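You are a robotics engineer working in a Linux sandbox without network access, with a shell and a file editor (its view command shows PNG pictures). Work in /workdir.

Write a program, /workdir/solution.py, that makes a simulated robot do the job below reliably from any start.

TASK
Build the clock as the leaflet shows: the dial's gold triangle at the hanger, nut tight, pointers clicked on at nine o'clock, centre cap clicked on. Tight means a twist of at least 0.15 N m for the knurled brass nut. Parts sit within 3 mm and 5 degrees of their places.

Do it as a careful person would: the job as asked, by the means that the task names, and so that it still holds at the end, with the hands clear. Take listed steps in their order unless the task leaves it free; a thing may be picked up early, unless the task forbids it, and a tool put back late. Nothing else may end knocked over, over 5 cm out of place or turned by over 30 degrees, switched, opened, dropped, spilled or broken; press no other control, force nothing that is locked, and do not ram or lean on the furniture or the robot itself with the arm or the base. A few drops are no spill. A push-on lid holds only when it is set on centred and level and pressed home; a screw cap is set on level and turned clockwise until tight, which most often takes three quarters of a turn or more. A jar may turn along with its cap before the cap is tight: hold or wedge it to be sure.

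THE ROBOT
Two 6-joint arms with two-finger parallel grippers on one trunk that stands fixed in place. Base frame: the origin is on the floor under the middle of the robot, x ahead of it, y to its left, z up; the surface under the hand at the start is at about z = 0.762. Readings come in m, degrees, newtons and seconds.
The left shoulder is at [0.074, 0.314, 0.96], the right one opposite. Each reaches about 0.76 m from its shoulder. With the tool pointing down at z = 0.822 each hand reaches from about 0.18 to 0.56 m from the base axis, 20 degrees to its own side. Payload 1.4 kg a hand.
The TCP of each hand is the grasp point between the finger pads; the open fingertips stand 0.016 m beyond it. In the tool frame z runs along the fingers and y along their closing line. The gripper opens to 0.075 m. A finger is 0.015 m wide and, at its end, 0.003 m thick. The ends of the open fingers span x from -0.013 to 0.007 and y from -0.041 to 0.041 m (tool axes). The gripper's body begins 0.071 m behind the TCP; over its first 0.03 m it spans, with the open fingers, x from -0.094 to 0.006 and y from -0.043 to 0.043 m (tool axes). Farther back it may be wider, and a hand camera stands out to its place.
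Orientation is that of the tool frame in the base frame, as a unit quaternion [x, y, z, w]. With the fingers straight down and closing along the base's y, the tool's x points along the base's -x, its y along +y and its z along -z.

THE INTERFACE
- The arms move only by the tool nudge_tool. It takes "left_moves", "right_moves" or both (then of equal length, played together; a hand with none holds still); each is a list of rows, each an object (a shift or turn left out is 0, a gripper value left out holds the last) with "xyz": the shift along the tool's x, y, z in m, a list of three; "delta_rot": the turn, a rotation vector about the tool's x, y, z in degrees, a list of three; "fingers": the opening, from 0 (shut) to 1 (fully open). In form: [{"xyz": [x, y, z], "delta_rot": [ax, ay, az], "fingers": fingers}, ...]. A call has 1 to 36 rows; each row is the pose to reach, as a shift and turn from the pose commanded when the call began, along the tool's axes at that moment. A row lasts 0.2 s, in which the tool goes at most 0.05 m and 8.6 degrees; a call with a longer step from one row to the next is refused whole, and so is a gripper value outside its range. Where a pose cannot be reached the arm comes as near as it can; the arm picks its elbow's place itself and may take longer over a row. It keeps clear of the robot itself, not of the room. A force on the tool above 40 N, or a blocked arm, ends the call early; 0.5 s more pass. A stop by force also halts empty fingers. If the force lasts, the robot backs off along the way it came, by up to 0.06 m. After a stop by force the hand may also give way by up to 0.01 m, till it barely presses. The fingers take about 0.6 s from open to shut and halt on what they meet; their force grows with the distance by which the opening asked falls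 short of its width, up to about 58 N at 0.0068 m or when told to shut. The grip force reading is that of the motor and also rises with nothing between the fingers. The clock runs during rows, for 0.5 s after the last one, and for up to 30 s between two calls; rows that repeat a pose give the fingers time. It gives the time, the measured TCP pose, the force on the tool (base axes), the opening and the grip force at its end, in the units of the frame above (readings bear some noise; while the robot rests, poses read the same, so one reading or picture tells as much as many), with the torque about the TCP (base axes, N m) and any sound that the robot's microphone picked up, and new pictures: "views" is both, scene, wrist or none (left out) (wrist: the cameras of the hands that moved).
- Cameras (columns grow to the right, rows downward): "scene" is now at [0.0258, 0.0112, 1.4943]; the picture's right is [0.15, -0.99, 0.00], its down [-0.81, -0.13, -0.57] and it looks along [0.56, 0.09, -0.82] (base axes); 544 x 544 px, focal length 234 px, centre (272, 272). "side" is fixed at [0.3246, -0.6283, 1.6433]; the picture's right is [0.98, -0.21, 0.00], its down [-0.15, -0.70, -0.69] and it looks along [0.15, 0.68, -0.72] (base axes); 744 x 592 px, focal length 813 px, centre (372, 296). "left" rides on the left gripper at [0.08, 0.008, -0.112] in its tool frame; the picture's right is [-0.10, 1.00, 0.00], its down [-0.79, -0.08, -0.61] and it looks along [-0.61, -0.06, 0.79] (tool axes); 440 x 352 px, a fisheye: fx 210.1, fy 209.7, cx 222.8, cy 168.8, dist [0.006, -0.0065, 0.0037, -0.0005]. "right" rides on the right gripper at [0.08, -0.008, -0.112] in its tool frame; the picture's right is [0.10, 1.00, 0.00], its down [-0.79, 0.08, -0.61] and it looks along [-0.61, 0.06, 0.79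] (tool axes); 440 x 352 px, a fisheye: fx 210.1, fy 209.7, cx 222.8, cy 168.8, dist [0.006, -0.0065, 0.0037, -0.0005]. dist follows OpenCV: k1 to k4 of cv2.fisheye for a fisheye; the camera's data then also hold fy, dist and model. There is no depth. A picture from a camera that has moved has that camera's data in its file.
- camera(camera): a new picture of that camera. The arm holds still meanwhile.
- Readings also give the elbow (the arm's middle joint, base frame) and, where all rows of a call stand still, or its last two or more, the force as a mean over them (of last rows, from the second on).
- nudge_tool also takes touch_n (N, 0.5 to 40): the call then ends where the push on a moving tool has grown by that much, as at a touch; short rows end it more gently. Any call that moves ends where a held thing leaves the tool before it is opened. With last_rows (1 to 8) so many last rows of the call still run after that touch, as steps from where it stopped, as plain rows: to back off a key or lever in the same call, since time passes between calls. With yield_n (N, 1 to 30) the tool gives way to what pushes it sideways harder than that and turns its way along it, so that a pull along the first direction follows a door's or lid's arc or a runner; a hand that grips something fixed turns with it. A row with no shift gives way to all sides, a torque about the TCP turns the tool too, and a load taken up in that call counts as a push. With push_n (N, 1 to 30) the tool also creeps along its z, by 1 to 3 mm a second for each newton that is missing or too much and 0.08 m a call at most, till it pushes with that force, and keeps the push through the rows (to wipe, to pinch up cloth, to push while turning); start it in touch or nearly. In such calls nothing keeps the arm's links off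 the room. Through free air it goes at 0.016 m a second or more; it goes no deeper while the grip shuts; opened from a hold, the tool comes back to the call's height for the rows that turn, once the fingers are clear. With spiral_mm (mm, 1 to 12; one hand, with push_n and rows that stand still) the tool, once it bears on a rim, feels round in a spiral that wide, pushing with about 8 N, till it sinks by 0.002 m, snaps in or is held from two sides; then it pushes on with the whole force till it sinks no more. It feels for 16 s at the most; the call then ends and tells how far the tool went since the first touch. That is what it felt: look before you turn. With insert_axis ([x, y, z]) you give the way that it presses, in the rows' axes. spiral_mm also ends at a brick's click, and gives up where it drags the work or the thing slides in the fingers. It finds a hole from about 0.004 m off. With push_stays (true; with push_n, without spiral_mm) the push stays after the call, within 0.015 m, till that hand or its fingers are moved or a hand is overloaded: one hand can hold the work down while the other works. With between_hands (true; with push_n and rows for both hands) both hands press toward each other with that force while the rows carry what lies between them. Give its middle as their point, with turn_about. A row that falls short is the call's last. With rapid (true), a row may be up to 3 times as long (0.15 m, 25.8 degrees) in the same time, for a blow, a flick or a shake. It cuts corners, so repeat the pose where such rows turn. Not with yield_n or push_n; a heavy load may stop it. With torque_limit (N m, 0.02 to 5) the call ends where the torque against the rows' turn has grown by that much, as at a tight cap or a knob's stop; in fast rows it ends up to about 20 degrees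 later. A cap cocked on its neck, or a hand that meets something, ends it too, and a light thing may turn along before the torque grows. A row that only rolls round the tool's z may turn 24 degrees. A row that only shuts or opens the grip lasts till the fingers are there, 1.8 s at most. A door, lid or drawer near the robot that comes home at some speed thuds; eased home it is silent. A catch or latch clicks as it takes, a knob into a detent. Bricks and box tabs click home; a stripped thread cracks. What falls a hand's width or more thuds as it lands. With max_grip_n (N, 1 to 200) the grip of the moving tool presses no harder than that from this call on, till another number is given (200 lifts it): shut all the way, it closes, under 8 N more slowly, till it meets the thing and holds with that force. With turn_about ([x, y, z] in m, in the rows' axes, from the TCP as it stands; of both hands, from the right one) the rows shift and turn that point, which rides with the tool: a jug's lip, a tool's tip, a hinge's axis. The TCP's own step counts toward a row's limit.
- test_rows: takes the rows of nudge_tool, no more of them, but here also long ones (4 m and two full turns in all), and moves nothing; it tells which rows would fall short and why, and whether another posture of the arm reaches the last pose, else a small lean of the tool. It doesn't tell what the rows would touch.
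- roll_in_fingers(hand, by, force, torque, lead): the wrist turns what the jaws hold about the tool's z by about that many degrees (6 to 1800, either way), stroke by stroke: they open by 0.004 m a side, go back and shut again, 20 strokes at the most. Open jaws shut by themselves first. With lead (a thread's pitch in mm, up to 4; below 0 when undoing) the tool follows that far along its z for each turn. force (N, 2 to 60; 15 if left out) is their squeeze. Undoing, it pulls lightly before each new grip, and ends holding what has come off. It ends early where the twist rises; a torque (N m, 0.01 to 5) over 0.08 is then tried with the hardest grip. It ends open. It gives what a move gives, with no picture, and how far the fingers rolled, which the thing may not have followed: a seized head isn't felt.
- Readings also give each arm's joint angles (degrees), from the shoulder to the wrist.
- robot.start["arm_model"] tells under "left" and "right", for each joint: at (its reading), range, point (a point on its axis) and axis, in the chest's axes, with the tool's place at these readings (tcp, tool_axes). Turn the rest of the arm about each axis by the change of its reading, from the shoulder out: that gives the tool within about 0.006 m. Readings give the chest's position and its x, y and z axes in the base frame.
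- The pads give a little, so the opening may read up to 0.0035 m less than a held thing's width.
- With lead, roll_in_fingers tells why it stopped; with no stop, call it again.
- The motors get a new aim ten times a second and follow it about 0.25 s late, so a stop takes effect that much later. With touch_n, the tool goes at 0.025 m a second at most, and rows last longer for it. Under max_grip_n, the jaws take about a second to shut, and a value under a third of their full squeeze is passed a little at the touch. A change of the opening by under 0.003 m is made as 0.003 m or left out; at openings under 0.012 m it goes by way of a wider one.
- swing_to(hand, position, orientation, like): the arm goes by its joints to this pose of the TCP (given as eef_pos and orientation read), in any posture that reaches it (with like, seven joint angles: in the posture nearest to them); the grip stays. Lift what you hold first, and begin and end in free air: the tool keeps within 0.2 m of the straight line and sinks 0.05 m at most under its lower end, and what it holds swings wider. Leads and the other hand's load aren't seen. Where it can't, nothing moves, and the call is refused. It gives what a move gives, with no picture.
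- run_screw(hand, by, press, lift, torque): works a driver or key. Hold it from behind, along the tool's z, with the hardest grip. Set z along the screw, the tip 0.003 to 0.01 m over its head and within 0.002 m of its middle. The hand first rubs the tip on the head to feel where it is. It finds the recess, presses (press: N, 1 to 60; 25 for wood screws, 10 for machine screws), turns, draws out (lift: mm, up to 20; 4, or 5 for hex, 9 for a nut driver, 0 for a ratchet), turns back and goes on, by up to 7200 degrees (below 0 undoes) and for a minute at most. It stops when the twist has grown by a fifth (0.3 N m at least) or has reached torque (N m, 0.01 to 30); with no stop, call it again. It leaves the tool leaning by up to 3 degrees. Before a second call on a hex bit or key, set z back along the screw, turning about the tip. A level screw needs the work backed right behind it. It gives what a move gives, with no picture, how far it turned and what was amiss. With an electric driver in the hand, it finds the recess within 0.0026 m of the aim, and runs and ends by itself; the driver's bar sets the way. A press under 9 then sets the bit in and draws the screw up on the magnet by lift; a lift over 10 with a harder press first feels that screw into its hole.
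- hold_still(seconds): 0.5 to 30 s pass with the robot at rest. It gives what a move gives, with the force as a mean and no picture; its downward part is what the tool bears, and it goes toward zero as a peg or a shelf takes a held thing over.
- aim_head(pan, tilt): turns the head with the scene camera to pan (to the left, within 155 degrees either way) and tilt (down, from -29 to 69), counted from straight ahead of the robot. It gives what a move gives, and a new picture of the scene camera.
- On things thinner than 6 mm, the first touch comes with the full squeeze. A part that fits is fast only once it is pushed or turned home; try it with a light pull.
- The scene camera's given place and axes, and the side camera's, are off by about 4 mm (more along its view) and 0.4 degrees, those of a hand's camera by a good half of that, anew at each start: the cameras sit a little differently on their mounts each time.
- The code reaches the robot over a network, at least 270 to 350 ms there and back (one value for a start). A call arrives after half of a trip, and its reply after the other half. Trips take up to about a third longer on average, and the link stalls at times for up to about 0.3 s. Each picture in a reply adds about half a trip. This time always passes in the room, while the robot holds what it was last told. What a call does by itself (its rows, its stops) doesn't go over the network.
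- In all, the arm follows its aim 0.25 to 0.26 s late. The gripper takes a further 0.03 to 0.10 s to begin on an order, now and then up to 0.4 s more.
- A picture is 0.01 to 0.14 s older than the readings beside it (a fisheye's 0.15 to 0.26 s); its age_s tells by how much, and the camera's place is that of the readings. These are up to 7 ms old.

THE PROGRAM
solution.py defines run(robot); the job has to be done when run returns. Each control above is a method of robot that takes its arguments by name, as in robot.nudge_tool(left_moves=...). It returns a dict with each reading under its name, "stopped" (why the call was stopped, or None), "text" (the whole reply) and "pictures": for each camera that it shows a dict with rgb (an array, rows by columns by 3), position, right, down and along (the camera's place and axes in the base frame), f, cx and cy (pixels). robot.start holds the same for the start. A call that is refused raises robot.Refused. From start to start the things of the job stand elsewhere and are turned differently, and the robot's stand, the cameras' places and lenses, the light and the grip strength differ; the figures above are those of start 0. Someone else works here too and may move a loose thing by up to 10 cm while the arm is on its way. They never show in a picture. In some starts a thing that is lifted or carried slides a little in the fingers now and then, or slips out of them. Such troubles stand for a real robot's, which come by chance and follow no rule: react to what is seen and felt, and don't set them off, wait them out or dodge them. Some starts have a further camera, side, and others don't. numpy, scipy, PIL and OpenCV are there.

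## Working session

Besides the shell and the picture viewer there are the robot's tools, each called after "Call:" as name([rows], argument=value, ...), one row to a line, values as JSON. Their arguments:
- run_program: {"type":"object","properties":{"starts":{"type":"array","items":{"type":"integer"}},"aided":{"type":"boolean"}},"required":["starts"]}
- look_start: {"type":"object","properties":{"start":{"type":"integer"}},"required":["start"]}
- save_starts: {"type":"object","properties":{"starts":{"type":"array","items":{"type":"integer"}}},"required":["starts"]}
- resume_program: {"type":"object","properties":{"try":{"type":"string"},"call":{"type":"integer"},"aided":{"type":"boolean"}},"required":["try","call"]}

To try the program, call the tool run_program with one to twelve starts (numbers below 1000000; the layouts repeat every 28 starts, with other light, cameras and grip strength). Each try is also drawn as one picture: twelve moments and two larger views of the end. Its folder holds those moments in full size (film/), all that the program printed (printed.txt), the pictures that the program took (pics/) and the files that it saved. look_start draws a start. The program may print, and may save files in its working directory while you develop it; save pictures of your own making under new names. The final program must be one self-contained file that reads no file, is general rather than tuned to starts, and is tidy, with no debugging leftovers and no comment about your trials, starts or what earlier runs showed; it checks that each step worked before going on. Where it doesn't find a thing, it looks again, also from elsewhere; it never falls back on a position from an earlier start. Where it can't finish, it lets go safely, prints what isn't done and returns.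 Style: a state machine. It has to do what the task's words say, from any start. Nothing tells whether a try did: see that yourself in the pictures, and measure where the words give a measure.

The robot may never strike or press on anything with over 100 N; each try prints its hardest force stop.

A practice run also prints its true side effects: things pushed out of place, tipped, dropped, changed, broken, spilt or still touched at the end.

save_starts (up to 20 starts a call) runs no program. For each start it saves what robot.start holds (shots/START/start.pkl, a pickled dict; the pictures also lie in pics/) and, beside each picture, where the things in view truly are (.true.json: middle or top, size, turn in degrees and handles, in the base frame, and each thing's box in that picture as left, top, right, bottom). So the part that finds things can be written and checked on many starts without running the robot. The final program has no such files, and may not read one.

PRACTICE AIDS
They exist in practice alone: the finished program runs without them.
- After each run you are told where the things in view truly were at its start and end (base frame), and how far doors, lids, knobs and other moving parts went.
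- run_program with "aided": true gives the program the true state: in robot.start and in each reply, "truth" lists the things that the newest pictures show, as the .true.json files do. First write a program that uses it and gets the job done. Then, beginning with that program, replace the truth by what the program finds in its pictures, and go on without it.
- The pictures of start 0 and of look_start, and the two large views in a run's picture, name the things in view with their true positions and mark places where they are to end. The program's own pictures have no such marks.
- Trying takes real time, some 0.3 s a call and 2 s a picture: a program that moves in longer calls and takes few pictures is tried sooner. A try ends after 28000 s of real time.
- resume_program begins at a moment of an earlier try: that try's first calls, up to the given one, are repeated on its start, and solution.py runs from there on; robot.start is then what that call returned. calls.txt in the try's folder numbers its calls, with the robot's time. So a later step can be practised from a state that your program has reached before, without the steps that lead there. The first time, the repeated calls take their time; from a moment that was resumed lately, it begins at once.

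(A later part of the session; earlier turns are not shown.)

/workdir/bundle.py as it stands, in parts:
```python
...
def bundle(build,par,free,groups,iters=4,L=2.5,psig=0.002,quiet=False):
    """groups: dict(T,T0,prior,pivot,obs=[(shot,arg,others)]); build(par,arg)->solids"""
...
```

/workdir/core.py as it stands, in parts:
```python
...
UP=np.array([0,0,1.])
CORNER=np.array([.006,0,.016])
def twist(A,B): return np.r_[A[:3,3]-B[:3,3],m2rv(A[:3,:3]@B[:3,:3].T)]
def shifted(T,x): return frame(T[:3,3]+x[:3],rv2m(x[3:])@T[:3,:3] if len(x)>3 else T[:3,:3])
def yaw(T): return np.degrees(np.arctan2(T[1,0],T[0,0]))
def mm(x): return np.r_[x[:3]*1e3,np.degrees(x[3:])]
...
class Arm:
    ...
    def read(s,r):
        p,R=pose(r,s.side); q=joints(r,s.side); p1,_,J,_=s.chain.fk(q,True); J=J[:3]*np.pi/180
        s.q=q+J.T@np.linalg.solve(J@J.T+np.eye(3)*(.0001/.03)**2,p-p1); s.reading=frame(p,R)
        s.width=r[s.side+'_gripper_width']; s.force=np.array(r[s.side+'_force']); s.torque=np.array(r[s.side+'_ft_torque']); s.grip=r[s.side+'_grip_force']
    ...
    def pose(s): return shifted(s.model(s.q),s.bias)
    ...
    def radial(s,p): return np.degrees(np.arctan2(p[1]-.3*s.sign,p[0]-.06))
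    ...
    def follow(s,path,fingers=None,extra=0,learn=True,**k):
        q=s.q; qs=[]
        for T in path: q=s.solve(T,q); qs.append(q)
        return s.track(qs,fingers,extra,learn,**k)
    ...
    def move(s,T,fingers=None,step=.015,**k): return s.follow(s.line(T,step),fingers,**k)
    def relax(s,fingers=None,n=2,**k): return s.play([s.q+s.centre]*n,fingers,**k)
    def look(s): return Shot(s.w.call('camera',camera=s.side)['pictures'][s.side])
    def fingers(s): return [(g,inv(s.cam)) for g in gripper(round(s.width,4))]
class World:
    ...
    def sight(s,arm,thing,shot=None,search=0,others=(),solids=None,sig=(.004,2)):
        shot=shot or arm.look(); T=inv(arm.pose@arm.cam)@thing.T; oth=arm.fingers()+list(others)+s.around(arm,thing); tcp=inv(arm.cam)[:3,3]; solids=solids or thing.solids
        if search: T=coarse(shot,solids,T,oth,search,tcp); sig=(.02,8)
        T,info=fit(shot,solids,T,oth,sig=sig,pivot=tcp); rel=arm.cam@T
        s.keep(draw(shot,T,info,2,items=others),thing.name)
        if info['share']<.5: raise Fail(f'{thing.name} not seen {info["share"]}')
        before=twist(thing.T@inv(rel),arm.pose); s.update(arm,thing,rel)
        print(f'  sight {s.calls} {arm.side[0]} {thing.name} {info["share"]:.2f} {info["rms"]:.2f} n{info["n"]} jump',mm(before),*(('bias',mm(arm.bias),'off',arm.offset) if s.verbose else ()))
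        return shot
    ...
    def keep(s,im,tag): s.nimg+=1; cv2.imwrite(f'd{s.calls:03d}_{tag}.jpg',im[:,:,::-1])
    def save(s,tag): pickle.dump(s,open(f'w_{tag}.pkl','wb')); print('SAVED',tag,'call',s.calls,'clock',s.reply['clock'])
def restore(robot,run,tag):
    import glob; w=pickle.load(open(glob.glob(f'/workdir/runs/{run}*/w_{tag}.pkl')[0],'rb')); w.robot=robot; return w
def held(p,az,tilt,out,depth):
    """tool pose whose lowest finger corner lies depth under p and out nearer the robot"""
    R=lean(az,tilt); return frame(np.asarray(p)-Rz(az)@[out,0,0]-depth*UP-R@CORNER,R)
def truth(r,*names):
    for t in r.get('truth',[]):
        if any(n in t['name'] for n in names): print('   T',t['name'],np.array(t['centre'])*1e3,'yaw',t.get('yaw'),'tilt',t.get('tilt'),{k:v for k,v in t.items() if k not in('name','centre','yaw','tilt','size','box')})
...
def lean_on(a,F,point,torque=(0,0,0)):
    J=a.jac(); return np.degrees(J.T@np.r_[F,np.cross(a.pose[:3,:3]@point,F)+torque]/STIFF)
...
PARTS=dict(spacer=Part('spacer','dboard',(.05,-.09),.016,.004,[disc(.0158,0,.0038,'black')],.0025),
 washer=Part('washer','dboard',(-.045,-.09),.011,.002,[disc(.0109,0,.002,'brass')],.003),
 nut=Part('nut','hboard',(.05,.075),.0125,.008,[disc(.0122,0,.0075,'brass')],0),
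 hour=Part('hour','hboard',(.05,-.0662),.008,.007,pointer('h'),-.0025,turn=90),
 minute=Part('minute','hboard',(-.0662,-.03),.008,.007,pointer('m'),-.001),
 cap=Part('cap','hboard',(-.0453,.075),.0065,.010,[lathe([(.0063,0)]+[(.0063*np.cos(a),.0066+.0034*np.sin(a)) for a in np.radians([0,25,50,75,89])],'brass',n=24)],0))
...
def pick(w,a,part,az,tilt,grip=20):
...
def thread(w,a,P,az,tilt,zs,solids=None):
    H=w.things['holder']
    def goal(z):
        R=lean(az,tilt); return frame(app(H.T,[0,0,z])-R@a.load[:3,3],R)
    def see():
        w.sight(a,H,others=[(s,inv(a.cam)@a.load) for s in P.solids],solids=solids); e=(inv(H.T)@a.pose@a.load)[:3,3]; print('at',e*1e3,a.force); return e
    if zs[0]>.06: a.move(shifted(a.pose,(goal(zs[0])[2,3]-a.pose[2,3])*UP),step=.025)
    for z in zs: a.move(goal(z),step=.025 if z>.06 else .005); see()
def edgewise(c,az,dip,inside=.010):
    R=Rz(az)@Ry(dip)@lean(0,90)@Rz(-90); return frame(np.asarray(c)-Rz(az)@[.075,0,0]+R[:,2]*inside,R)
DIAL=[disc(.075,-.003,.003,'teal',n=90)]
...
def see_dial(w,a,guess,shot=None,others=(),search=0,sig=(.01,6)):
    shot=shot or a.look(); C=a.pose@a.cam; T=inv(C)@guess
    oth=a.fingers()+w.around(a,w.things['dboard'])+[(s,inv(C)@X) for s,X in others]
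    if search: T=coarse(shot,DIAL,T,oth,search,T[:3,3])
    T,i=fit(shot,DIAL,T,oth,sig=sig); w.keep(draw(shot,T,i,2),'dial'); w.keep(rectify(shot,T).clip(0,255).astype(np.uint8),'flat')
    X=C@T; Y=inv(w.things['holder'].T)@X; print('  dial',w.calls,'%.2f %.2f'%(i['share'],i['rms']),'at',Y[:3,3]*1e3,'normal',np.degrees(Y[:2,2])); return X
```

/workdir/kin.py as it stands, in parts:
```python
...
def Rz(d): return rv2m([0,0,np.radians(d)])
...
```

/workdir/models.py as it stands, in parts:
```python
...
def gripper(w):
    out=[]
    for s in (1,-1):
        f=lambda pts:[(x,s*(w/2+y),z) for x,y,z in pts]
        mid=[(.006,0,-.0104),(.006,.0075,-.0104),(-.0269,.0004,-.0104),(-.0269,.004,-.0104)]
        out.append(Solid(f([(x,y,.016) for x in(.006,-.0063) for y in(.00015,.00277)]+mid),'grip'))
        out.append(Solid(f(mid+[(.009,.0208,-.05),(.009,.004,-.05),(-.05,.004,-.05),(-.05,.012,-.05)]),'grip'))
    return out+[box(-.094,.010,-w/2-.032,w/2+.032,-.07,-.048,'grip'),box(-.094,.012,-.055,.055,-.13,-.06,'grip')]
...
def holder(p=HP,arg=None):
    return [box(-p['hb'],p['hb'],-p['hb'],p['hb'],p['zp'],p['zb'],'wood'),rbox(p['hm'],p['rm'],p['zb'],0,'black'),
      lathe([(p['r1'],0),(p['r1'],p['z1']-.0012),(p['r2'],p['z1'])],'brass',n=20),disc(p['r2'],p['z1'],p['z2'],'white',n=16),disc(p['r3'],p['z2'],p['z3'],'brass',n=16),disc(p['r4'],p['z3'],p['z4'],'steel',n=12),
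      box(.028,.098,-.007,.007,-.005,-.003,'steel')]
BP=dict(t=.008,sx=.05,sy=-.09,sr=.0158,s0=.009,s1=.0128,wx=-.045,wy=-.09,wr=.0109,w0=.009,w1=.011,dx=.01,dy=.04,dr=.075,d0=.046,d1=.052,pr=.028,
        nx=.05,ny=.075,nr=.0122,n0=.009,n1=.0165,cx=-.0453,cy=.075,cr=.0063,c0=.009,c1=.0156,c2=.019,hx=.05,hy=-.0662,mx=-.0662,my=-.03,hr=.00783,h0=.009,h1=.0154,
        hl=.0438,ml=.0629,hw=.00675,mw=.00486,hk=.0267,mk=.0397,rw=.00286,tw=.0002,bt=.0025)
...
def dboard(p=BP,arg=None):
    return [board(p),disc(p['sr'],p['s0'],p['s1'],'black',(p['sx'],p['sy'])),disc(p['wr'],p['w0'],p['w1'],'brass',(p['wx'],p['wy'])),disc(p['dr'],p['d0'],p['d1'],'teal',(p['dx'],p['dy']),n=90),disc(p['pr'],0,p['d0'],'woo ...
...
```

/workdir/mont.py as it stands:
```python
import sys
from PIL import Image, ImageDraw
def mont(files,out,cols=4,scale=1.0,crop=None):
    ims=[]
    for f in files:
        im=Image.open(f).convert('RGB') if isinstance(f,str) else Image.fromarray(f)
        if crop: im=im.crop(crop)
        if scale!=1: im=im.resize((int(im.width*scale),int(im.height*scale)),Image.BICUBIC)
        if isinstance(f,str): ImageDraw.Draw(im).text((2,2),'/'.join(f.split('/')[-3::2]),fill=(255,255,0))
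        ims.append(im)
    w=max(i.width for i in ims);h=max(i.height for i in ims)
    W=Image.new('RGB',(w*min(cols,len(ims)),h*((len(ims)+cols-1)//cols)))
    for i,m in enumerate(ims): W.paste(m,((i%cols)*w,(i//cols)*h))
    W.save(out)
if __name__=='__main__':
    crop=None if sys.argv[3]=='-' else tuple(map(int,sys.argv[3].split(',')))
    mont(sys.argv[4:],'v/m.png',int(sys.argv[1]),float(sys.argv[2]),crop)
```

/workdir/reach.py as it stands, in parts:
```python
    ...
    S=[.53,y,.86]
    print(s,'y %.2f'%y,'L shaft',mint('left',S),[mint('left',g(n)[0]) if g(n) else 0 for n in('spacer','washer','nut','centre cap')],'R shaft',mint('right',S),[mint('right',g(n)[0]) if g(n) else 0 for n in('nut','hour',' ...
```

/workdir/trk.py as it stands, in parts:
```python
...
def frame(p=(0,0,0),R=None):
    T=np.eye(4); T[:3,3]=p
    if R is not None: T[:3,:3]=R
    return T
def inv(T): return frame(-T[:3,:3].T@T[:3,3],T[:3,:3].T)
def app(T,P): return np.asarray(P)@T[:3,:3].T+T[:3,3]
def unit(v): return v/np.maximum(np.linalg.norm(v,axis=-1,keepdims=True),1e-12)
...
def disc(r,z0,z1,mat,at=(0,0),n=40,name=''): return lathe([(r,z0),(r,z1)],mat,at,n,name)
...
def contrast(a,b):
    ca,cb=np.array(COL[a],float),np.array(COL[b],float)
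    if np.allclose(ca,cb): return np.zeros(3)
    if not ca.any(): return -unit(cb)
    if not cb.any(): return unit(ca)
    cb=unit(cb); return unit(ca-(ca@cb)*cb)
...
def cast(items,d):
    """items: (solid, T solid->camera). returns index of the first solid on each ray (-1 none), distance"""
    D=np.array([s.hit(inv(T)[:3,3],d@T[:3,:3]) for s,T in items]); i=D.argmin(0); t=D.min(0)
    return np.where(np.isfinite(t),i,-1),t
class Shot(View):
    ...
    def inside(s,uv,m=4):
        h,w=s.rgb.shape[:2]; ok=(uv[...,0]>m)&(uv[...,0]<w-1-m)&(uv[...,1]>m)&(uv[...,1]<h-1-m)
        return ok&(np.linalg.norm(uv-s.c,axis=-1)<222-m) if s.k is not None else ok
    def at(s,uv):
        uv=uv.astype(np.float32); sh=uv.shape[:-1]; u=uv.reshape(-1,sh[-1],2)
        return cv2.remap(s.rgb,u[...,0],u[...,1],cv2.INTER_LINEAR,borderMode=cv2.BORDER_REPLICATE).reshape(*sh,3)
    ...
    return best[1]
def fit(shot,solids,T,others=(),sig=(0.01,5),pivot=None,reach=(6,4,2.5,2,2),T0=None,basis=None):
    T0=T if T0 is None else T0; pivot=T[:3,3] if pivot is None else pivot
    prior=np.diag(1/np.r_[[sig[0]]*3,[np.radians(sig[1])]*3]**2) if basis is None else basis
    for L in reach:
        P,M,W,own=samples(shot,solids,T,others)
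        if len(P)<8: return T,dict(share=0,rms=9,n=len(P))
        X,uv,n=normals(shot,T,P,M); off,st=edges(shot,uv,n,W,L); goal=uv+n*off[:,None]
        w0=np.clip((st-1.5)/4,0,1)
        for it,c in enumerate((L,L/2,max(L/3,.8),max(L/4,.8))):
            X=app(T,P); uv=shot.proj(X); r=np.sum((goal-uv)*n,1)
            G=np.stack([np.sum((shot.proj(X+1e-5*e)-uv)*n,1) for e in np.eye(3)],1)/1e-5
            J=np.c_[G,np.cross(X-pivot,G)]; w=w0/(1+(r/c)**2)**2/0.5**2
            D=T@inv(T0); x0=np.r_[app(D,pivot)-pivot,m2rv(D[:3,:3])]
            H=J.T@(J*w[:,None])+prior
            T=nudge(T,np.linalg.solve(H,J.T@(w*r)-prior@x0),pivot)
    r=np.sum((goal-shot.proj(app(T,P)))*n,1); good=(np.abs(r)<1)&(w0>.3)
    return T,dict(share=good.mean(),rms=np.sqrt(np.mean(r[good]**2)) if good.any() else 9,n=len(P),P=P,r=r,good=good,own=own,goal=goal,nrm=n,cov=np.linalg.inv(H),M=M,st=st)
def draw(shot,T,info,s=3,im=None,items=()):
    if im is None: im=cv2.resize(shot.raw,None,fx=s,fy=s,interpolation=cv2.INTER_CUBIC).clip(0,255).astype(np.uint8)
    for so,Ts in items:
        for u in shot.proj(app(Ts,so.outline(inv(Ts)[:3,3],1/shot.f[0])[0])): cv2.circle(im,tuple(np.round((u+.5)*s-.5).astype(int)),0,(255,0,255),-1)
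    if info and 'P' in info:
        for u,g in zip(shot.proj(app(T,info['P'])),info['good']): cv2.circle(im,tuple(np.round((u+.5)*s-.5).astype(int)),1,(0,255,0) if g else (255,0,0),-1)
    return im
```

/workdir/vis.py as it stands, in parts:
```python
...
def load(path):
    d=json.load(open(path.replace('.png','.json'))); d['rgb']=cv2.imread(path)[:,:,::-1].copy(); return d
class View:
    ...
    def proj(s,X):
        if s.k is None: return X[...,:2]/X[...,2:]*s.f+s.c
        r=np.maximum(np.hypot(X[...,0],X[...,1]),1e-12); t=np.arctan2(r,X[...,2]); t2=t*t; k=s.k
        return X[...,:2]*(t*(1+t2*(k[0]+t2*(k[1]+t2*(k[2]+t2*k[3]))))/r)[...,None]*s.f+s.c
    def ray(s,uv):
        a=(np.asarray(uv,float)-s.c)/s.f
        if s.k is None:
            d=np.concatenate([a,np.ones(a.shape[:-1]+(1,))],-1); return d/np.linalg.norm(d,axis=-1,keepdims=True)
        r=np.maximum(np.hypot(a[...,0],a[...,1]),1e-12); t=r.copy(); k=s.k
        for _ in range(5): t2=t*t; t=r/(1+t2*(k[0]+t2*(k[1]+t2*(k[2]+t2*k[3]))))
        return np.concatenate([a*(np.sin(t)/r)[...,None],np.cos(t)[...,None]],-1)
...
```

View /workdir/v/m.png

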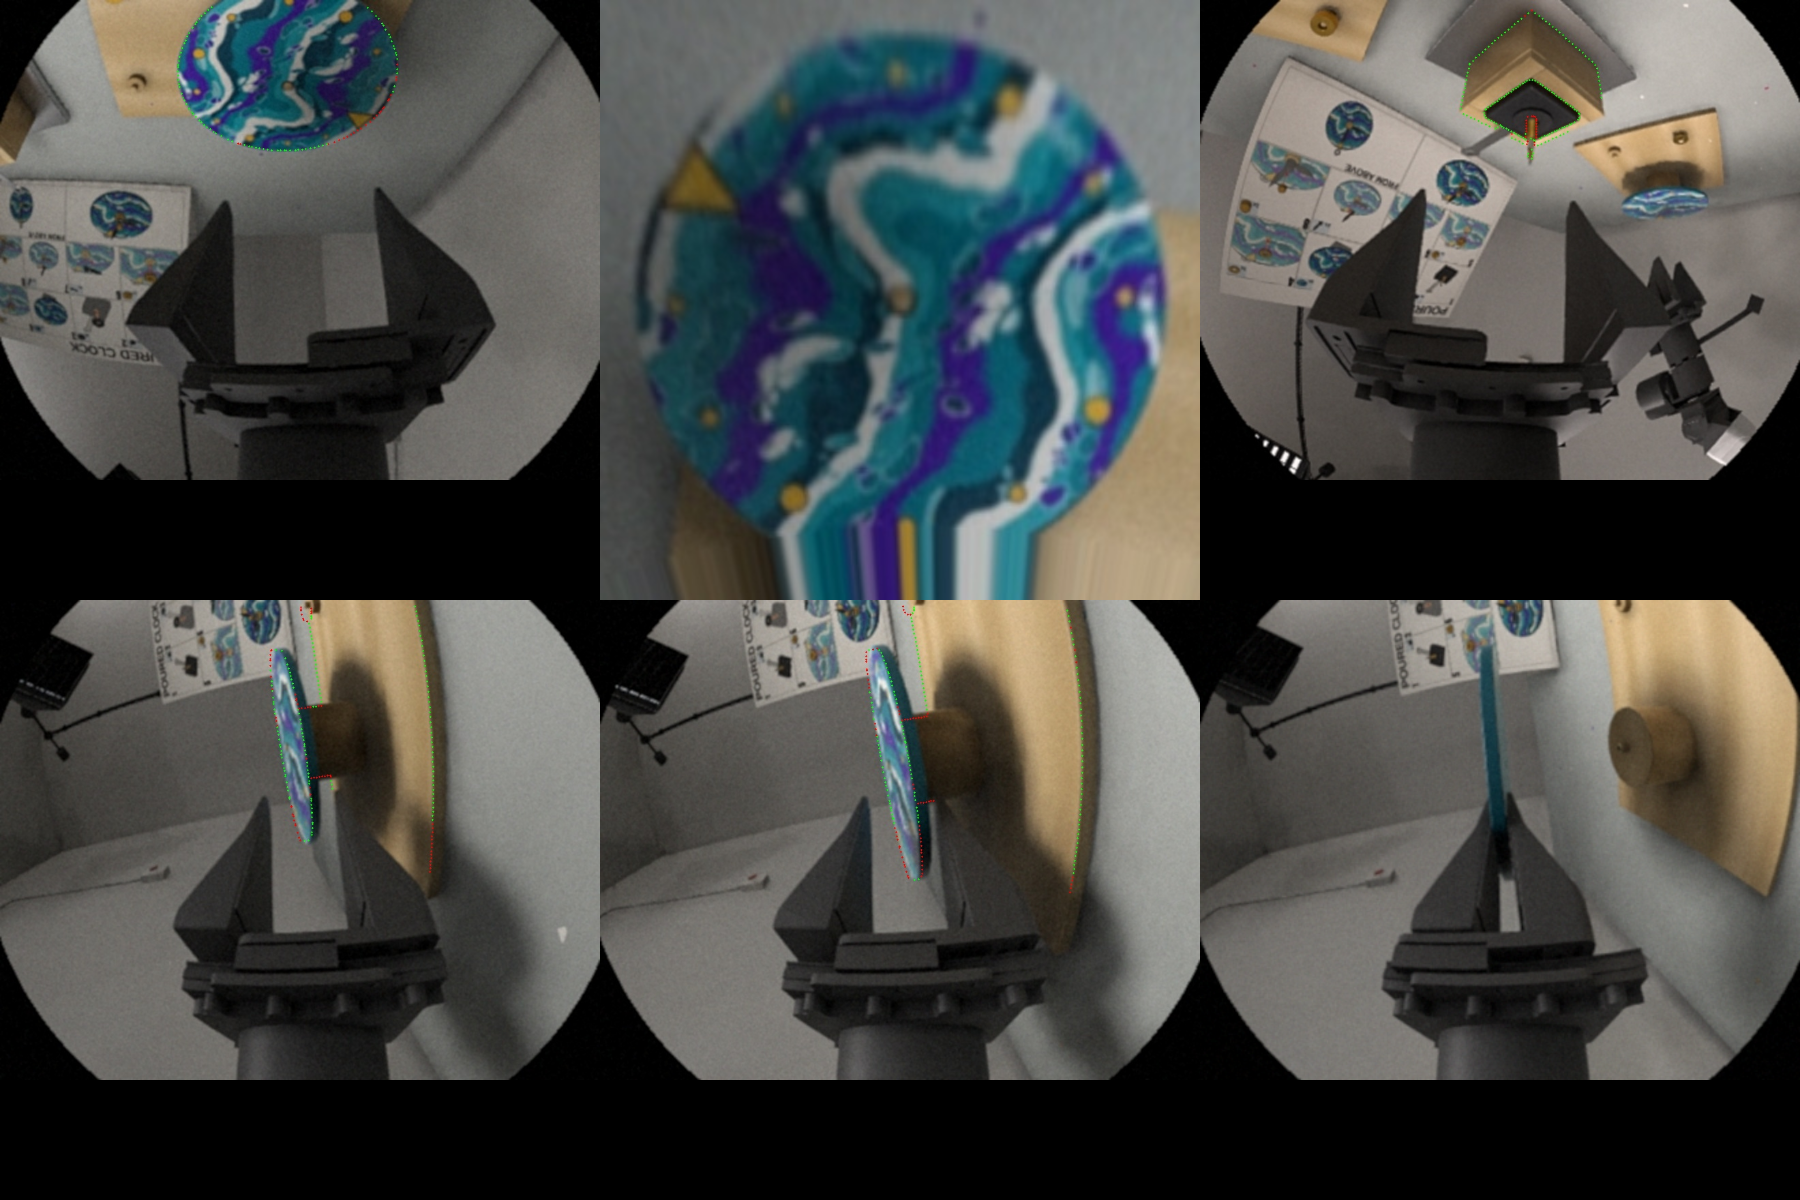

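```bash
cd /workdir; sed -i 's/d1=.052,pr=.028/d1=.052,pr=.024/' models.py; cat >> core.py <<'EOF'
def dial_angle(shot,T,top=.003):
    """angle of the gold triangle in the frame T (dial -> camera)"""
    a=np.radians(np.arange(0,360,.5)); r=np.arange(.052,.074,.001)[:,None]
    uv=shot.proj(app(T,np.stack(np.broadcast_arrays(r*np.cos(a),r*np.sin(a),top),-1))); c=shot.at(uv); ok=shot.inside(uv)
    gold=np.clip((c[...,0]-c[...,2])/(c.sum(-1)+30)*6,0,1)*ok
    x,y=r*np.cos(a),r*np.sin(a); tri=np.clip(((x-.0535)*.55-np.abs(y))/.001+.5,0,1)*(x>0); dots=sum(np.exp(-((x-.064*np.cos(k*np.pi/6))**2+(y-.064*np.sin(k*np.pi/6))**2)/(2*(.002 if k%3 else .003)**2)) for k in range(1,12))
    m=tri+dots; m=m-m.mean(1,keepdims=True); sc=np.fft.irfft((np.fft.rfft(gold)*np.conj(np.fft.rfft(m))).sum(0)); i=sc.argmax()
    return (np.degrees(a[i])+180)%360-180,sc[i]/(m*m).sum()
def dial_seen(w,a,guess,others=(),search=0):
    sh=a.look(); X=see_dial(w,a,guess,sh,others,search); ang,sc=dial_angle(sh,inv(a.pose@a.cam)@X); X=X@frame(R=Rz(ang)); print('  angle %.1f %.2f'%(yaw(inv(w.things['holder'].T)@X),sc)); return X
EOF
cat > solution.py <<'EOF'
import sys; sys.path.insert(0,'/workdir')
from core import *
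def run(robot):
    w=restore(robot,'012','dial'); L,R=w.arms; w.verbose=False
    D=w.things['dboard']; H=w.things['holder']; S=H.T[:3,3]
    az,dip=-72,8
    L.load=inv(edgewise(np.zeros(3),0,0))@frame()
    def goal(z):
        T=edgewise(S,az,dip); return frame(app(H.T,[0,0,z+.003])-T[:3,:3]@L.load[:3,3],T[:3,:3])
    def see(search=0):
        X=dial_seen(w,R,L.pose@L.load,[(g,L.pose) for g in gripper(.006)],search); L.load=inv(L.pose)@X; print('F',L.force,'load',L.load[:3,3]*1e3)
    L.move(goal(.065),step=.025,views='both'); print(L.q); see(4); truth(w.reply,'clock dial')
    for z in (.052,.046,.036,.027,.017,.011):
        L.move(goal(z),step=.005); see()
    w.save('dial_low')
    for f in (.010,.016):
        L.relax(f,n=4,views='both'); truth(w.reply,'clock dial')
    L.move(shifted(L.pose,Rz(az)@[-.045,0,0]),step=.006,views='both'); truth(w.reply,'clock dial')
    L.move(shifted(L.pose,Rz(az)@[-.03,0,.08]),step=.02)
    w.dial=dial_seen(w,R,frame(app(H.T,[0,0,.007])))
    w.save('dial_on')
EOF
```

```text
(no output)
```

Call:
resume_program(try="012_start3", call=67, aided=true)

```text
start 3: the program ran to its end; ended at 142 s after 19 calls; force stops 0; side effects: none; picture: runs/013_start3/film.png
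truly, at the start (base frame, m): black rubber spacer middle [0.559, 0.249, 0.759], turned -98.0 degrees; poured clock dial middle [0.537, 0.383, 0.797], turned -28.0 degrees; brass washer middle [0.465, 0.262, 0.758], turned -98.0 degrees; knurled brass nut middle [0.588, -0.121, 0.761], turned -87.0 degrees; short hour pointer middle [0.595, -0.244, 0.76], turned -87.0 degrees; long minute pointer middle [0.506, -0.231, 0.76], turned -87.0 degrees; brass centre cap middle [0.494, -0.127, 0.762], turned -87.0 degrees; gold bottle lid middle [0.293, -0.601, 0.778], turned to 0.0 degrees (shut 0.0, open 150.0); gold bottle cap middle [0.293, -0.611, 0.778], turned 2.0 degrees; berry bottle lid middle [0.193, -0.605, 0.778], turned to 0.0 degrees (shut 0.0, open 150.0); berry bottle cap middle [0.194, -0.615, 0.778], turned 6.0 degrees; copper jar cap middle [0.14, -0.614, 0.787], turned 2.0 degrees; gold paint bottle middle [0.295, -0.655, 0.778], turned 2.0 degrees; berry paint bottle middle [0.199, -0.658, 0.778], turned 6.0 degrees; violet bottle lid middle [0.089, -0.605, 0.778], turned to 0.0 degrees (shut 0.0, open 150.0); violet bottle cap middle [0.09, -0.615, 0.778], turned 4.0 degrees
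truly, at the end (base frame, m): black rubber spacer middle [0.529, 0.06, 0.82], turned -120.0 degrees; poured clock dial middle [0.53, 0.061, 0.825], turned -74.0 degrees; brass washer middle [0.464, 0.261, 0.758], turned -98.0 degrees; knurled brass nut middle [0.588, -0.121, 0.761], turned -87.0 degrees; short hour pointer middle [0.595, -0.244, 0.76], turned -87.0 degrees; long minute pointer middle [0.506, -0.231, 0.76], turned -87.0 degrees; brass centre cap middle [0.494, -0.127, 0.762], turned -87.0 degrees; clock movement middle [0.565, 0.06, 0.831], turned -90.0 degrees; movement holder middle [0.53, 0.06, 0.775], turned -90.0 degrees; dial board middle [0.521, 0.344, 0.771], turned -98.0 degrees; hands board middle [0.543, -0.199, 0.751], turned -87.0 degrees; clock leaflet middle [0.809, 0.025, 0.873], turned -102.0 degrees
truly, parts that move: gold bottle lid turns from 0 (shut) to 150 (open) degrees: 0 at the start, 0 to 0 on the way, 0 at the end; berry bottle lid turns from 0 (shut) to 150 (open) degrees: 0 at the start, 0 to 0 on the way, 0 at the end; violet bottle lid turns from 0 (shut) to 150 (open) degrees: 0 at the start, 0 to 0 on the way, 0 at the end
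[  0.1  47.2 103.6 -29.2  19.1  67.3]
  dial 69 0.69 0.38 at [-0.9  3.7 66.2] normal [ 5.4 -7.4]
  angle 16.5 0.47
F [-2.7  0.3  0.2] load [-2.5  0.4 59.7]
   T poured clock dial [526.  62. 886.] yaw -74.0 tilt 10 {'foot_top_z': [0.867, 0.905]}
  dial 71 0.74 0.41 at [-0.9  1.4 48.4] normal [ 5.7 -7.2]
  angle 16.2 0.39
F [-2.7  0.6  0.6] load [-4.3  2.8 59.8]
  dial 73 0.76 0.43 at [-0.4  1.1 45.4] normal [ 5.1 -6.4]
  angle 16.1 0.38
F [ 0.7 -0.2  0.2] load [-5.4  3.  60.3]
  dial 75 0.64 0.43 at [-0.   0.7 40.5] normal [ 4.1 -6. ]
  angle 15.7 0.39
F [-1.9  1.1  1. ] load [-4.3  3.3 59.8]
  dial 77 0.66 0.39 at [-0.5 -0.6 35.6] normal [ 7.3 -6. ]
  angle 15.8 0.27
F [-1.1  0.1 -0.5] load [-1.9 -1.4 59.5]
  dial 79 0.68 0.41 at [ 1.3 -0.8 22.2] normal [ 6.6 -5.5]
  angle 15.6 0.30
F [-1.5 -0.2  1.2] load [-0.6 -1.9 60.7]
  dial 81 0.68 0.45 at [ 1.3  0.1 18. ] normal [ 6.8 -5.5]
  angle 15.3 0.32
F [-1.3  0.3  0.2] load [ 0.1 -2.1 61.5]
SAVED dial_low call 81 clock 130.9
   T poured clock dial [530.  59. 830.] yaw -75.0 tilt 14 {'foot_top_z': [0.808, 0.852]}
   T poured clock dial [530.  60. 829.] yaw -75.0 tilt 12 {'foot_top_z': [0.809, 0.848]}
   T poured clock dial [530.  61. 825.] yaw -74.0 tilt 0 {'foot_top_z': [0.822, 0.828]}
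  dial 86 0.66 0.47 at [2.2 1.2 5.9] normal [ 1.5 -0.2]
  angle 16.8 0.68
SAVED dial_on call 86 clock 141.0
```

```bash
cd /workdir; python3 mont.py 2 1.0 200,0,700,480 runs/013_start3/d0{69,73,81,86}_dial.jpg
```

```text
(no output)
```

View /workdir/v/m.png

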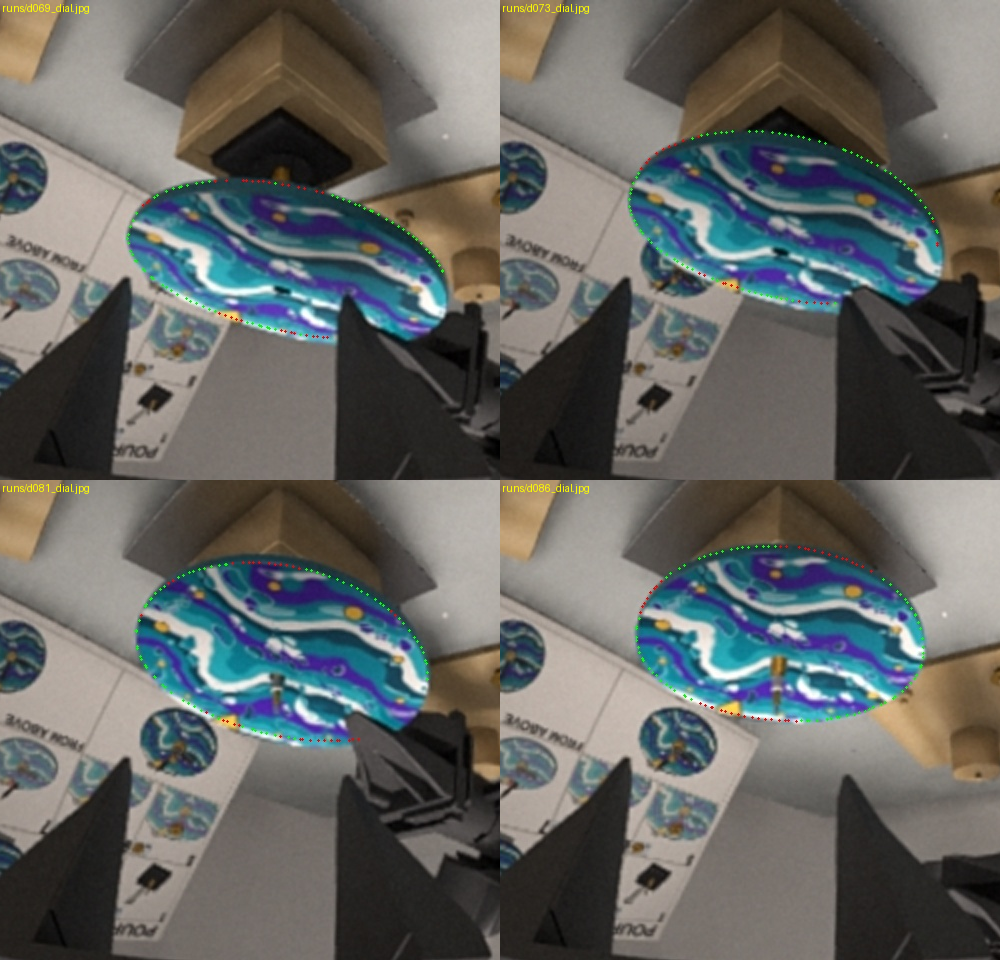

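```bash
cd /workdir
python3 - <<'EOF'
s=open('/workdir/trk.py').read()
s=s.replace("    if not ca.any(): return -unit(cb)\n","    if ca.any() and cb.any() and 'teal' in(a,b): return np.array([-1. if a=='teal' else 1,0,0])\n    if not ca.any(): return -unit(cb)\n")
open('/workdir/trk.py','w').write(s)
EOF
cat > t8.py <<'EOF'
from bundle import *
from models import *
import pickle,sys
F=pickle.load(open('v/fits.pkl','rb'))
pr=np.diag(1/np.r_[[.03]*3,[np.radians(8)]*3]**2)
for o in F: o['base']=o['sh'].rgb.copy()
for gam in (1,1.6,2.2):
    for o in F: o['sh'].rgb=(140*(o['base']/140)**gam/gam**.5).astype(np.float32)
    def groups(idx): return [dict(T=F[i]['T'],T0=F[i]['T'],prior=pr,pivot=F[i]['tcp'],obs=[(F[i]['sh'],None,F[i]['oth'])]) for i in idx]
    print('GAMMA',gam)
    bp=dict(BP); bundle(hboard,bp,'nr n0 n1 cr c0 c1 c2 hr h0 h1 hl ml hw mw rw bt hy mx t'.split(),groups(list(range(13,22))+[39,40,65,66]),iters=3)
    bp=dict(BP); bundle(dboard,bp,'t sr s0 s1 wr w0 w1 dr d0 d1'.split(),groups([i for i,o in enumerate(F) if o['tag']=='dboard']),iters=3)
EOF
python3 t8.py | grep -v "^it [01]"
```

```text
GAMMA 1
it 2 rms 0.21 4074
nr=12.14(0.05) n0=8.93(0.08) n1=16.34(0.07) cr=6.30(0.04) c0=8.99(0.09) c1=15.72(0.19) c2=18.97(0.17) hr=7.83(0.03) h0=8.85(0.05) h1=15.17(0.07) hl=43.59(0.14) ml=62.20(0.22) hw=6.77(0.07) mw=4.88(0.04) rw=2.92(0.05) bt=2.38(0.06) hy=-66.15(0.06) mx=-66.27(0.07) t=7.78(0.14)
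it 2 rms 0.413 4763
t=6.09(0.20) sr=15.70(0.05) s0=8.58(0.11) s1=12.15(0.08) wr=11.10(0.06) w0=8.08(0.17) w1=9.81(0.14) dr=74.74(0.05) d0=46.57(0.10) d1=51.43(0.07)
GAMMA 1.6
it 2 rms 0.216 4085
nr=12.40(0.05) n0=8.93(0.07) n1=16.45(0.07) cr=6.48(0.04) c0=9.02(0.09) c1=15.72(0.19) c2=19.03(0.18) hr=7.90(0.03) h0=8.78(0.05) h1=15.17(0.06) hl=43.77(0.12) ml=62.63(0.20) hw=6.83(0.07) mw=4.92(0.04) rw=2.94(0.05) bt=2.48(0.06) hy=-66.23(0.06) mx=-66.42(0.08) t=7.93(0.14)
it 2 rms 0.413 4575
t=5.44(0.22) sr=15.88(0.05) s0=8.54(0.11) s1=12.20(0.08) wr=10.77(0.05) w0=9.47(0.17) w1=10.75(0.14) dr=74.84(0.05) d0=46.58(0.11) d1=51.54(0.07)
GAMMA 2.2
it 2 rms 0.288 3934
nr=12.73(0.06) n0=9.20(0.08) n1=16.61(0.08) cr=6.68(0.04) c0=9.29(0.09) c1=15.94(0.20) c2=18.90(0.21) hr=7.96(0.03) h0=8.76(0.05) h1=15.22(0.07) hl=43.98(0.09) ml=62.73(0.19) hw=6.86(0.07) mw=4.97(0.04) rw=2.95(0.05) bt=2.58(0.06) hy=-66.29(0.06) mx=-66.41(0.08) t=8.06(0.15)
it 2 rms 0.38 4225
t=4.67(0.20) sr=16.03(0.05) s0=8.49(0.12) s1=12.30(0.08) wr=10.62(0.06) w0=10.26(0.17) w1=10.96(0.18) dr=74.97(0.04) d0=46.72(0.11) d1=51.65(0.07)
```

```bash
cd /workdir
python3 - <<'EOF'
s=open('/workdir/trk.py').read()
s=s.replace("def fit(shot,solids,T,others=(),sig=(0.01,5),pivot=None,reach=(6,4,2.5,2,2),T0=None,basis=None):",'''def spots(shot,P,T,others,L):
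    """measured picture places of gold dots"""
    X=app(T,P); uv=shot.proj(X); ok=shot.inside(uv,8)
    A=np.stack([shot.proj(app(T,P+e))-uv for e in np.eye(3)[:2]*.001],-1)
    if others:
        for e in np.array([[1,0,0],[-1,0,0],[0,1,0],[0,-1,0]])*.005: Y=app(T,P+e); ok&=cast(others,unit(Y))[1]>np.linalg.norm(Y,axis=1)
    g=np.mgrid[-8:8.1:.5,-8:8.1:.5].reshape(2,-1).T; S=np.linalg.inv(A@A.transpose(0,2,1)*4**2+np.eye(2)*2**2); at=uv.copy()
    for k in range(4):
        c=shot.at(at[:,None]+g); gold=np.maximum(.4*c[...,0]+.6*c[...,1]-c[...,2]-4,0)**1.5
        d=np.einsum('gi,nij,gj->ng',g,S,g); wgt=gold*(np.clip(3-2*d,0,1) if k else np.linalg.norm(g,axis=1)<L+2)
        at=at+wgt@g/(wgt.sum(1)[:,None]+1e-6)
    ok&=gold[:,len(g)//2]>10**1.5
    return P[ok],at[ok]
def fit(shot,solids,T,others=(),sig=(0.01,5),pivot=None,reach=(6,4,2.5,2,2),T0=None,basis=None,marks=None):''')
s=s.replace("        w0=np.clip((st-1.5)/4,0,1)\n","""        w0=np.clip((st-1.5)/4,0,1)
        if marks is not None:
            Q,at=spots(shot,marks,T,list(others),L); k=len(Q)
            P=np.vstack([P,Q,Q]); goal=np.vstack([goal,at,at]); n=np.vstack([n,np.repeat(np.eye(2),k,0)]); w0=np.r_[w0,np.full(2*k,6.)]; own=np.r_[own,np.full(2*k,-1)]
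""")
open('/workdir/trk.py','w').write(s)
s=open('/workdir/core.py').read()
s+='''
def dots(r=.064,z=.003): return np.array([[r*np.cos(k*np.pi/6),r*np.sin(k*np.pi/6),z] for k in range(1,12)])
'''
open('/workdir/core.py','w').write(s)
EOF
cat > t9.py <<'EOF'
from core import *
import glob
from mont import mont
np.set_printoptions(precision=2)
# dot radius from top views of the dial on its stand
F=pickle.load(open('v/fits.pkl','rb')); R=[]
for o in F:
    if o['tag']!='dboard': continue
    sh=o['sh']; T,i=fit(sh,DIAL,o['T']@frame([.01,.04,.049]),o['oth'],sig=(.003,1)); ang,sc=dial_angle(sh,T); T=T@frame(R=Rz(ang))
    T,i=fit(sh,DIAL,T,o['oth'],sig=(.003,2),marks=dots(),reach=(3,2,2))
    Q,at=spots(sh,dots(),T,o['oth'],2); Ti=inv(T); d=sh.ray(at)@Ti[:3,:3].T; X=Ti[:3,3]+d*((.003-Ti[2,3])/d[:,2])[:,None]
    print('%.1f %.2f share %.2f rms %.2f'%(ang,sc,i['share'],i['rms']),np.hypot(X[:,0],X[:,1])*1e3,(np.degrees(np.arctan2(X[:,1],X[:,0]))+15)%30-15)
EOF
python3 t9.py | head -14
```

```text
70.5 0.79 share 0.82 rms 0.35 [63.98 63.6  63.71 63.81 63.77 63.37 63.62 63.93 63.74 64.  ] [-0.04  0.21  0.23  0.04 -0.14 -0.19 -0.03  0.   -0.    0.06]
69.0 0.36 share 0.88 rms 0.48 [63.19 63.6  63.82 63.6  63.72] [-0.19  0.25 -0.12 -0.11  1.19]
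-122.5 0.06 share 0.95 rms 0.48 [63.31 63.97] [-1.77  0.02]
59.0 0.38 share 0.82 rms 0.32 [63.97 63.89 63.88 63.78 63.3  63.54 63.89 64.  ] [ 0.13  0.2  -0.06 -0.21 -0.04  0.03  0.15  0.29]
61.5 0.46 share 0.76 rms 0.34 [63.86 63.68 63.83 63.87 63.75 63.41 63.55 64.01 63.91 64.05 63.99] [-0.14  0.22  0.29 -0.   -0.2  -0.21 -0.08  0.04 -0.17 -0.01 -0.04]
60.5 0.77 share 0.81 rms 0.29 [63.93 63.65 63.71 63.44 63.75 63.8  64.01 63.93] [-0.14  0.02  0.06 -0.12  0.09  0.02  0.02 -0.09]
60.5 0.78 share 0.83 rms 0.34 [64.03 63.73 63.8  63.77 63.82 63.4  63.6  63.96 63.8 ] [-0.06  0.13  0.2   0.06 -0.13 -0.12 -0.05 -0.05  0.01]
70.5 0.80 share 0.79 rms 0.36 [64.38 63.57 63.76 63.85 63.94 63.36 63.54 64.09 63.77] [-0.33  0.3   0.39  0.13 -0.12 -0.17  0.02 -0.01 -0.08]
69.0 0.34 share 0.81 rms 0.46 [63.99 64.09 64.13 63.46 63.48] [-0.17  0.13 -0.2   0.16  1.67]
69.0 0.09 share 0.87 rms 0.42 [63.32 65.15] [-1.8   0.02]
70.5 0.78 share 0.77 rms 0.38 [64.18 63.64 63.96 63.91 63.85 63.35 63.73 64.06 63.85] [-0.16  0.44  0.41  0.05 -0.12 -0.06  0.05  0.02 -0.03]
71.0 0.88 share 0.80 rms 0.39 [63.8  63.66 63.87 63.86 63.83 63.51 63.63 64.04 63.93] [-0.13  0.25  0.26 -0.03 -0.13 -0.14 -0.04  0.12 -0.05]
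70.0 0.77 share 0.86 rms 0.34 [63.82 63.75 63.86 63.39 63.78 63.85 64.13 63.98] [-0.03  0.06 -0.01 -0.11  0.16  0.    0.1  -0.13]
70.5 0.68 share 0.77 rms 0.36 [64.26 63.64 63.82 63.89 63.85 63.34 63.61 63.96 63.79] [-0.29  0.32  0.42  0.07 -0.09 -0.17 -0.01 -0.   -0.18]
```

```bash
cd /workdir; python3 - <<'EOF'
s=open('/workdir/core.py').read()
s=s.replace("def dots(r=.064,","def dots(r=.06375,")
s=s.replace("T,info=fit(shot,solids,T,oth,sig=sig,pivot=tcp); rel","T,info=fit(shot,solids,T,oth,sig=sig,pivot=tcp,marks=getattr(thing,'marks',None)); rel")
s=s.replace("""ang,sc=dial_angle(sh,inv(a.pose@a.cam)@X); X=X@frame(R=Rz(ang)); print""","""C=a.pose@a.cam; ang,sc=dial_angle(sh,inv(C)@X); X=X@frame(R=Rz(ang))
    T,i=fit(sh,DIAL,inv(C)@X,a.fingers()+[(s,inv(C)@Y) for s,Y in others],marks=dots(),reach=(3,2,2)); X=C@T; w.keep(draw(sh,T,i,2),'dial'); print('  refined %.2f'%i['share'],(inv(w.things['holder'].T)@X)[:3,3]*1e3,np.degrees(X[:2,2]),end=''); print""")
s+='''
def rub(w,a,by):
    H=w.things['holder']; S=H.T[:3,3]; mid=a.radial(S)
    def at(az,r,z=0): return held(S+(.007+z)*UP-Rz(az)@[r,0,0],az,38,.0095,.014)
    a0,a1=mid-by/2,mid+by/2; n=int(abs(by)/3)+2
    a.move(at(a0,.09,.05),fingers=0,step=.025,max_grip_n=10); a.move(at(a0,.085)); a.move(at(a0,.0745),step=.003); print('rub touch',a.force,mm(twist(a.pose,at(a0,.075))))
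    ex=lean_on(a,Rz(mid)@[1.5,0,0],CORNER)
    a.follow([at(z,.074) for z in np.linspace(a0,a1,n)],extra=ex,learn=False,views='both'); print('rub end',a.force,mm(twist(a.pose,at(a1,.075)))); truth(w.reply,'clock dial')
    a.move(shifted(a.pose,Rz(a1)@[-.012,0,0]),learn=False); a.move(shifted(a.pose,Rz(a1)@[-.01,0,.05]),views='both'); truth(w.reply,'clock dial')
'''
open('/workdir/core.py','w').write(s)
EOF
cat > solution.py <<'EOF'
import sys; sys.path.insert(0,'/workdir')
from core import *
def run(robot):
    w=restore(robot,'013','dial_on'); L,R=w.arms; w.verbose=False
    D=w.things['dboard']; H=w.things['holder']; S=H.T[:3,3]
    D.solids=[s for k,s in enumerate(dboard()) if k not in(1,3)]
    X=dial_seen(w,R,w.dial)
    R.move(shifted(R.pose,[-.1,-.16,0]),step=.03)
    L.move(shifted(L.pose,.03*UP))
    for k in range(3):
        by=-yaw(inv(H.T)@X)
        if abs(by)<1.5: break
        rub(w,L,by); L.move(shifted(L.pose,Rz(L.radial(S))@[.06,0,.05]),fingers=.075)
        X=dial_seen(w,L,frame(X[:3,3]))
    w.dial=X; w.save('dial_set')
    H.solids=[disc(.075,.004,.010,'teal',n=90)]+holder()[2:6]+holder()[:1]; H.marks=dots(z=.010); H.T=X@frame([0,0,-.007]); H.T=frame(H.T[:3,3],Rz(yaw(H.T)))
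    P=PARTS['washer']; az=L.radial((D.T@P.home)[:3,3]); tilt=24
    pick(w,L,P,az,tilt,grip=10); w.save('washer')
    thread(w,L,P,L.radial(S),tilt,(.07,.05,.045,.036,.026,.018,.014))
    L.relax(.035,n=4,views='both'); truth(w.reply,'washer')
    L.move(shifted(L.pose,.06*UP),views='both'); truth(w.reply,'washer','clock dial')
    w.save('washer_on')
EOF
```

```text
(no output)
```

Call:
resume_program(try="013_start3", call=86, aided=true)

```text
start 3: the program crashed; ended at 171 s after 10 calls; force stops 0; side effects: none; picture: runs/014_start3/film.png
truly, at the start (base frame, m): black rubber spacer middle [0.559, 0.249, 0.759], turned -98.0 degrees; poured clock dial middle [0.537, 0.383, 0.797], turned -28.0 degrees; brass washer middle [0.465, 0.262, 0.758], turned -98.0 degrees; knurled brass nut middle [0.588, -0.121, 0.761], turned -87.0 degrees; short hour pointer middle [0.595, -0.244, 0.76], turned -87.0 degrees; long minute pointer middle [0.506, -0.231, 0.76], turned -87.0 degrees; brass centre cap middle [0.494, -0.127, 0.762], turned -87.0 degrees; gold bottle lid middle [0.293, -0.601, 0.778], turned to 0.0 degrees (shut 0.0, open 150.0); gold bottle cap middle [0.293, -0.611, 0.778], turned 2.0 degrees; berry bottle lid middle [0.193, -0.605, 0.778], turned to 0.0 degrees (shut 0.0, open 150.0); berry bottle cap middle [0.194, -0.615, 0.778], turned 6.0 degrees; copper jar cap middle [0.14, -0.614, 0.787], turned 2.0 degrees; gold paint bottle middle [0.295, -0.655, 0.778], turned 2.0 degrees; berry paint bottle middle [0.199, -0.658, 0.778], turned 6.0 degrees; violet bottle lid middle [0.089, -0.605, 0.778], turned to 0.0 degrees (shut 0.0, open 150.0); violet bottle cap middle [0.09, -0.615, 0.778], turned 4.0 degrees
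truly, at the end (base frame, m): black rubber spacer middle [0.529, 0.06, 0.82], turned -119.0 degrees; poured clock dial middle [0.525, 0.156, 0.782], turned -149.0 degrees; brass washer middle [0.464, 0.261, 0.758], turned -98.0 degrees; knurled brass nut middle [0.588, -0.121, 0.761], turned -87.0 degrees; short hour pointer middle [0.595, -0.244, 0.76], turned -87.0 degrees; long minute pointer middle [0.506, -0.231, 0.76], turned -87.0 degrees; brass centre cap middle [0.494, -0.127, 0.762], turned -87.0 degrees; clock movement middle [0.565, 0.06, 0.831], turned -90.0 degrees; movement holder middle [0.53, 0.06, 0.775], turned -90.0 degrees; dial board middle [0.521, 0.344, 0.771], turned -98.0 degrees; hands board middle [0.543, -0.199, 0.751], turned -87.0 degrees; clock leaflet middle [0.809, 0.025, 0.873], turned -102.0 degrees; clean stir stick middle [0.604, -0.461, 0.839], turned 171.0 degrees; clean stir stick middle [0.577, -0.493, 0.839], turned -69.0 degrees; stick pot middle [0.6, -0.485, 0.804], turned 0.0 degrees; clean stir stick middle [0.619, -0.501, 0.839], turned 48.0 degrees
truly, parts that move: gold bottle lid turns from 0 (shut) to 150 (open) degrees: 0 at the start, 0 to 0 on the way, 0 at the end; berry bottle lid turns from 0 (shut) to 150 (open) degrees: 0 at the start, 0 to 0 on the way, 0 at the end; violet bottle lid turns from 0 (shut) to 150 (open) degrees: 0 at the start, 0 to 0 on the way, 0 at the end
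  dial 87 0.12 0.49 at [-1.7  9.5  5.5] normal [-2.9  3.5]
  refined 0.15 [-0.4 13.7  4.4] [-3.   1.9]  angle 107.0 0.30
rub touch [-2.3  1.6 -0.7] [-0.8 -0.1  1.  -0.1 -0.   0.5]
rub end [-4.1 -0.1  0.3] [11.7 -0.1  5.1 -0.6 -2.6  1. ]
   T poured clock dial [525. 156. 782.] yaw -149.0 tilt 31 {'foot_top_z': [0.725, 0.839]}
   T poured clock dial [525. 156. 782.] yaw -149.0 tilt 31 {'foot_top_z': [0.725, 0.839]}
Traceback (most recent call last):
  File "solution.py", line 13, in run
    rub(w,L,by); L.move(shifted(L.pose,Rz(L.radial(S))@[.06,0,.05]),fingers=.075)
                 ~~~~~~^^^^^^^^^^^^^^^^^^^^^^^^^^^^^^^^^^^^^^^^^^^^^^^^^^^^^^^^^^
  File "/workdir/core.py", line 66, in move
    def move(s,T,fingers=None,step=.015,**k): return s.follow(s.line(T,step),fingers,**k)
                                                     ~~~~~~~~^^^^^^^^^^^^^^^^^^^^^^^^^^^^
  File "/workdir/core.py", line 48, in follow
    for T in path: q=s.solve(T,q); qs.append(q)
                     ~~~~~~~^^^^^
  File "/workdir/core.py", line 29, in solve
    if e>1e-4 or (q<s.chain.rng[:,0]).any() or (q>s.chain.rng[:,1]).any(): raise Fail(f'{s.side} cannot reach {T[:3,3]*1e3} {q}')
                                                                           ^^^^^^^^^^^^^^^^^^^^^^^^^^^^^^^^^^^^^^^^^^^^^^^^^^^^^^
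core.Fail: left cannot reach [590.7 133.5 930.8] [  8.4  65.   19.8  83.2  52.2 -63.2]
```

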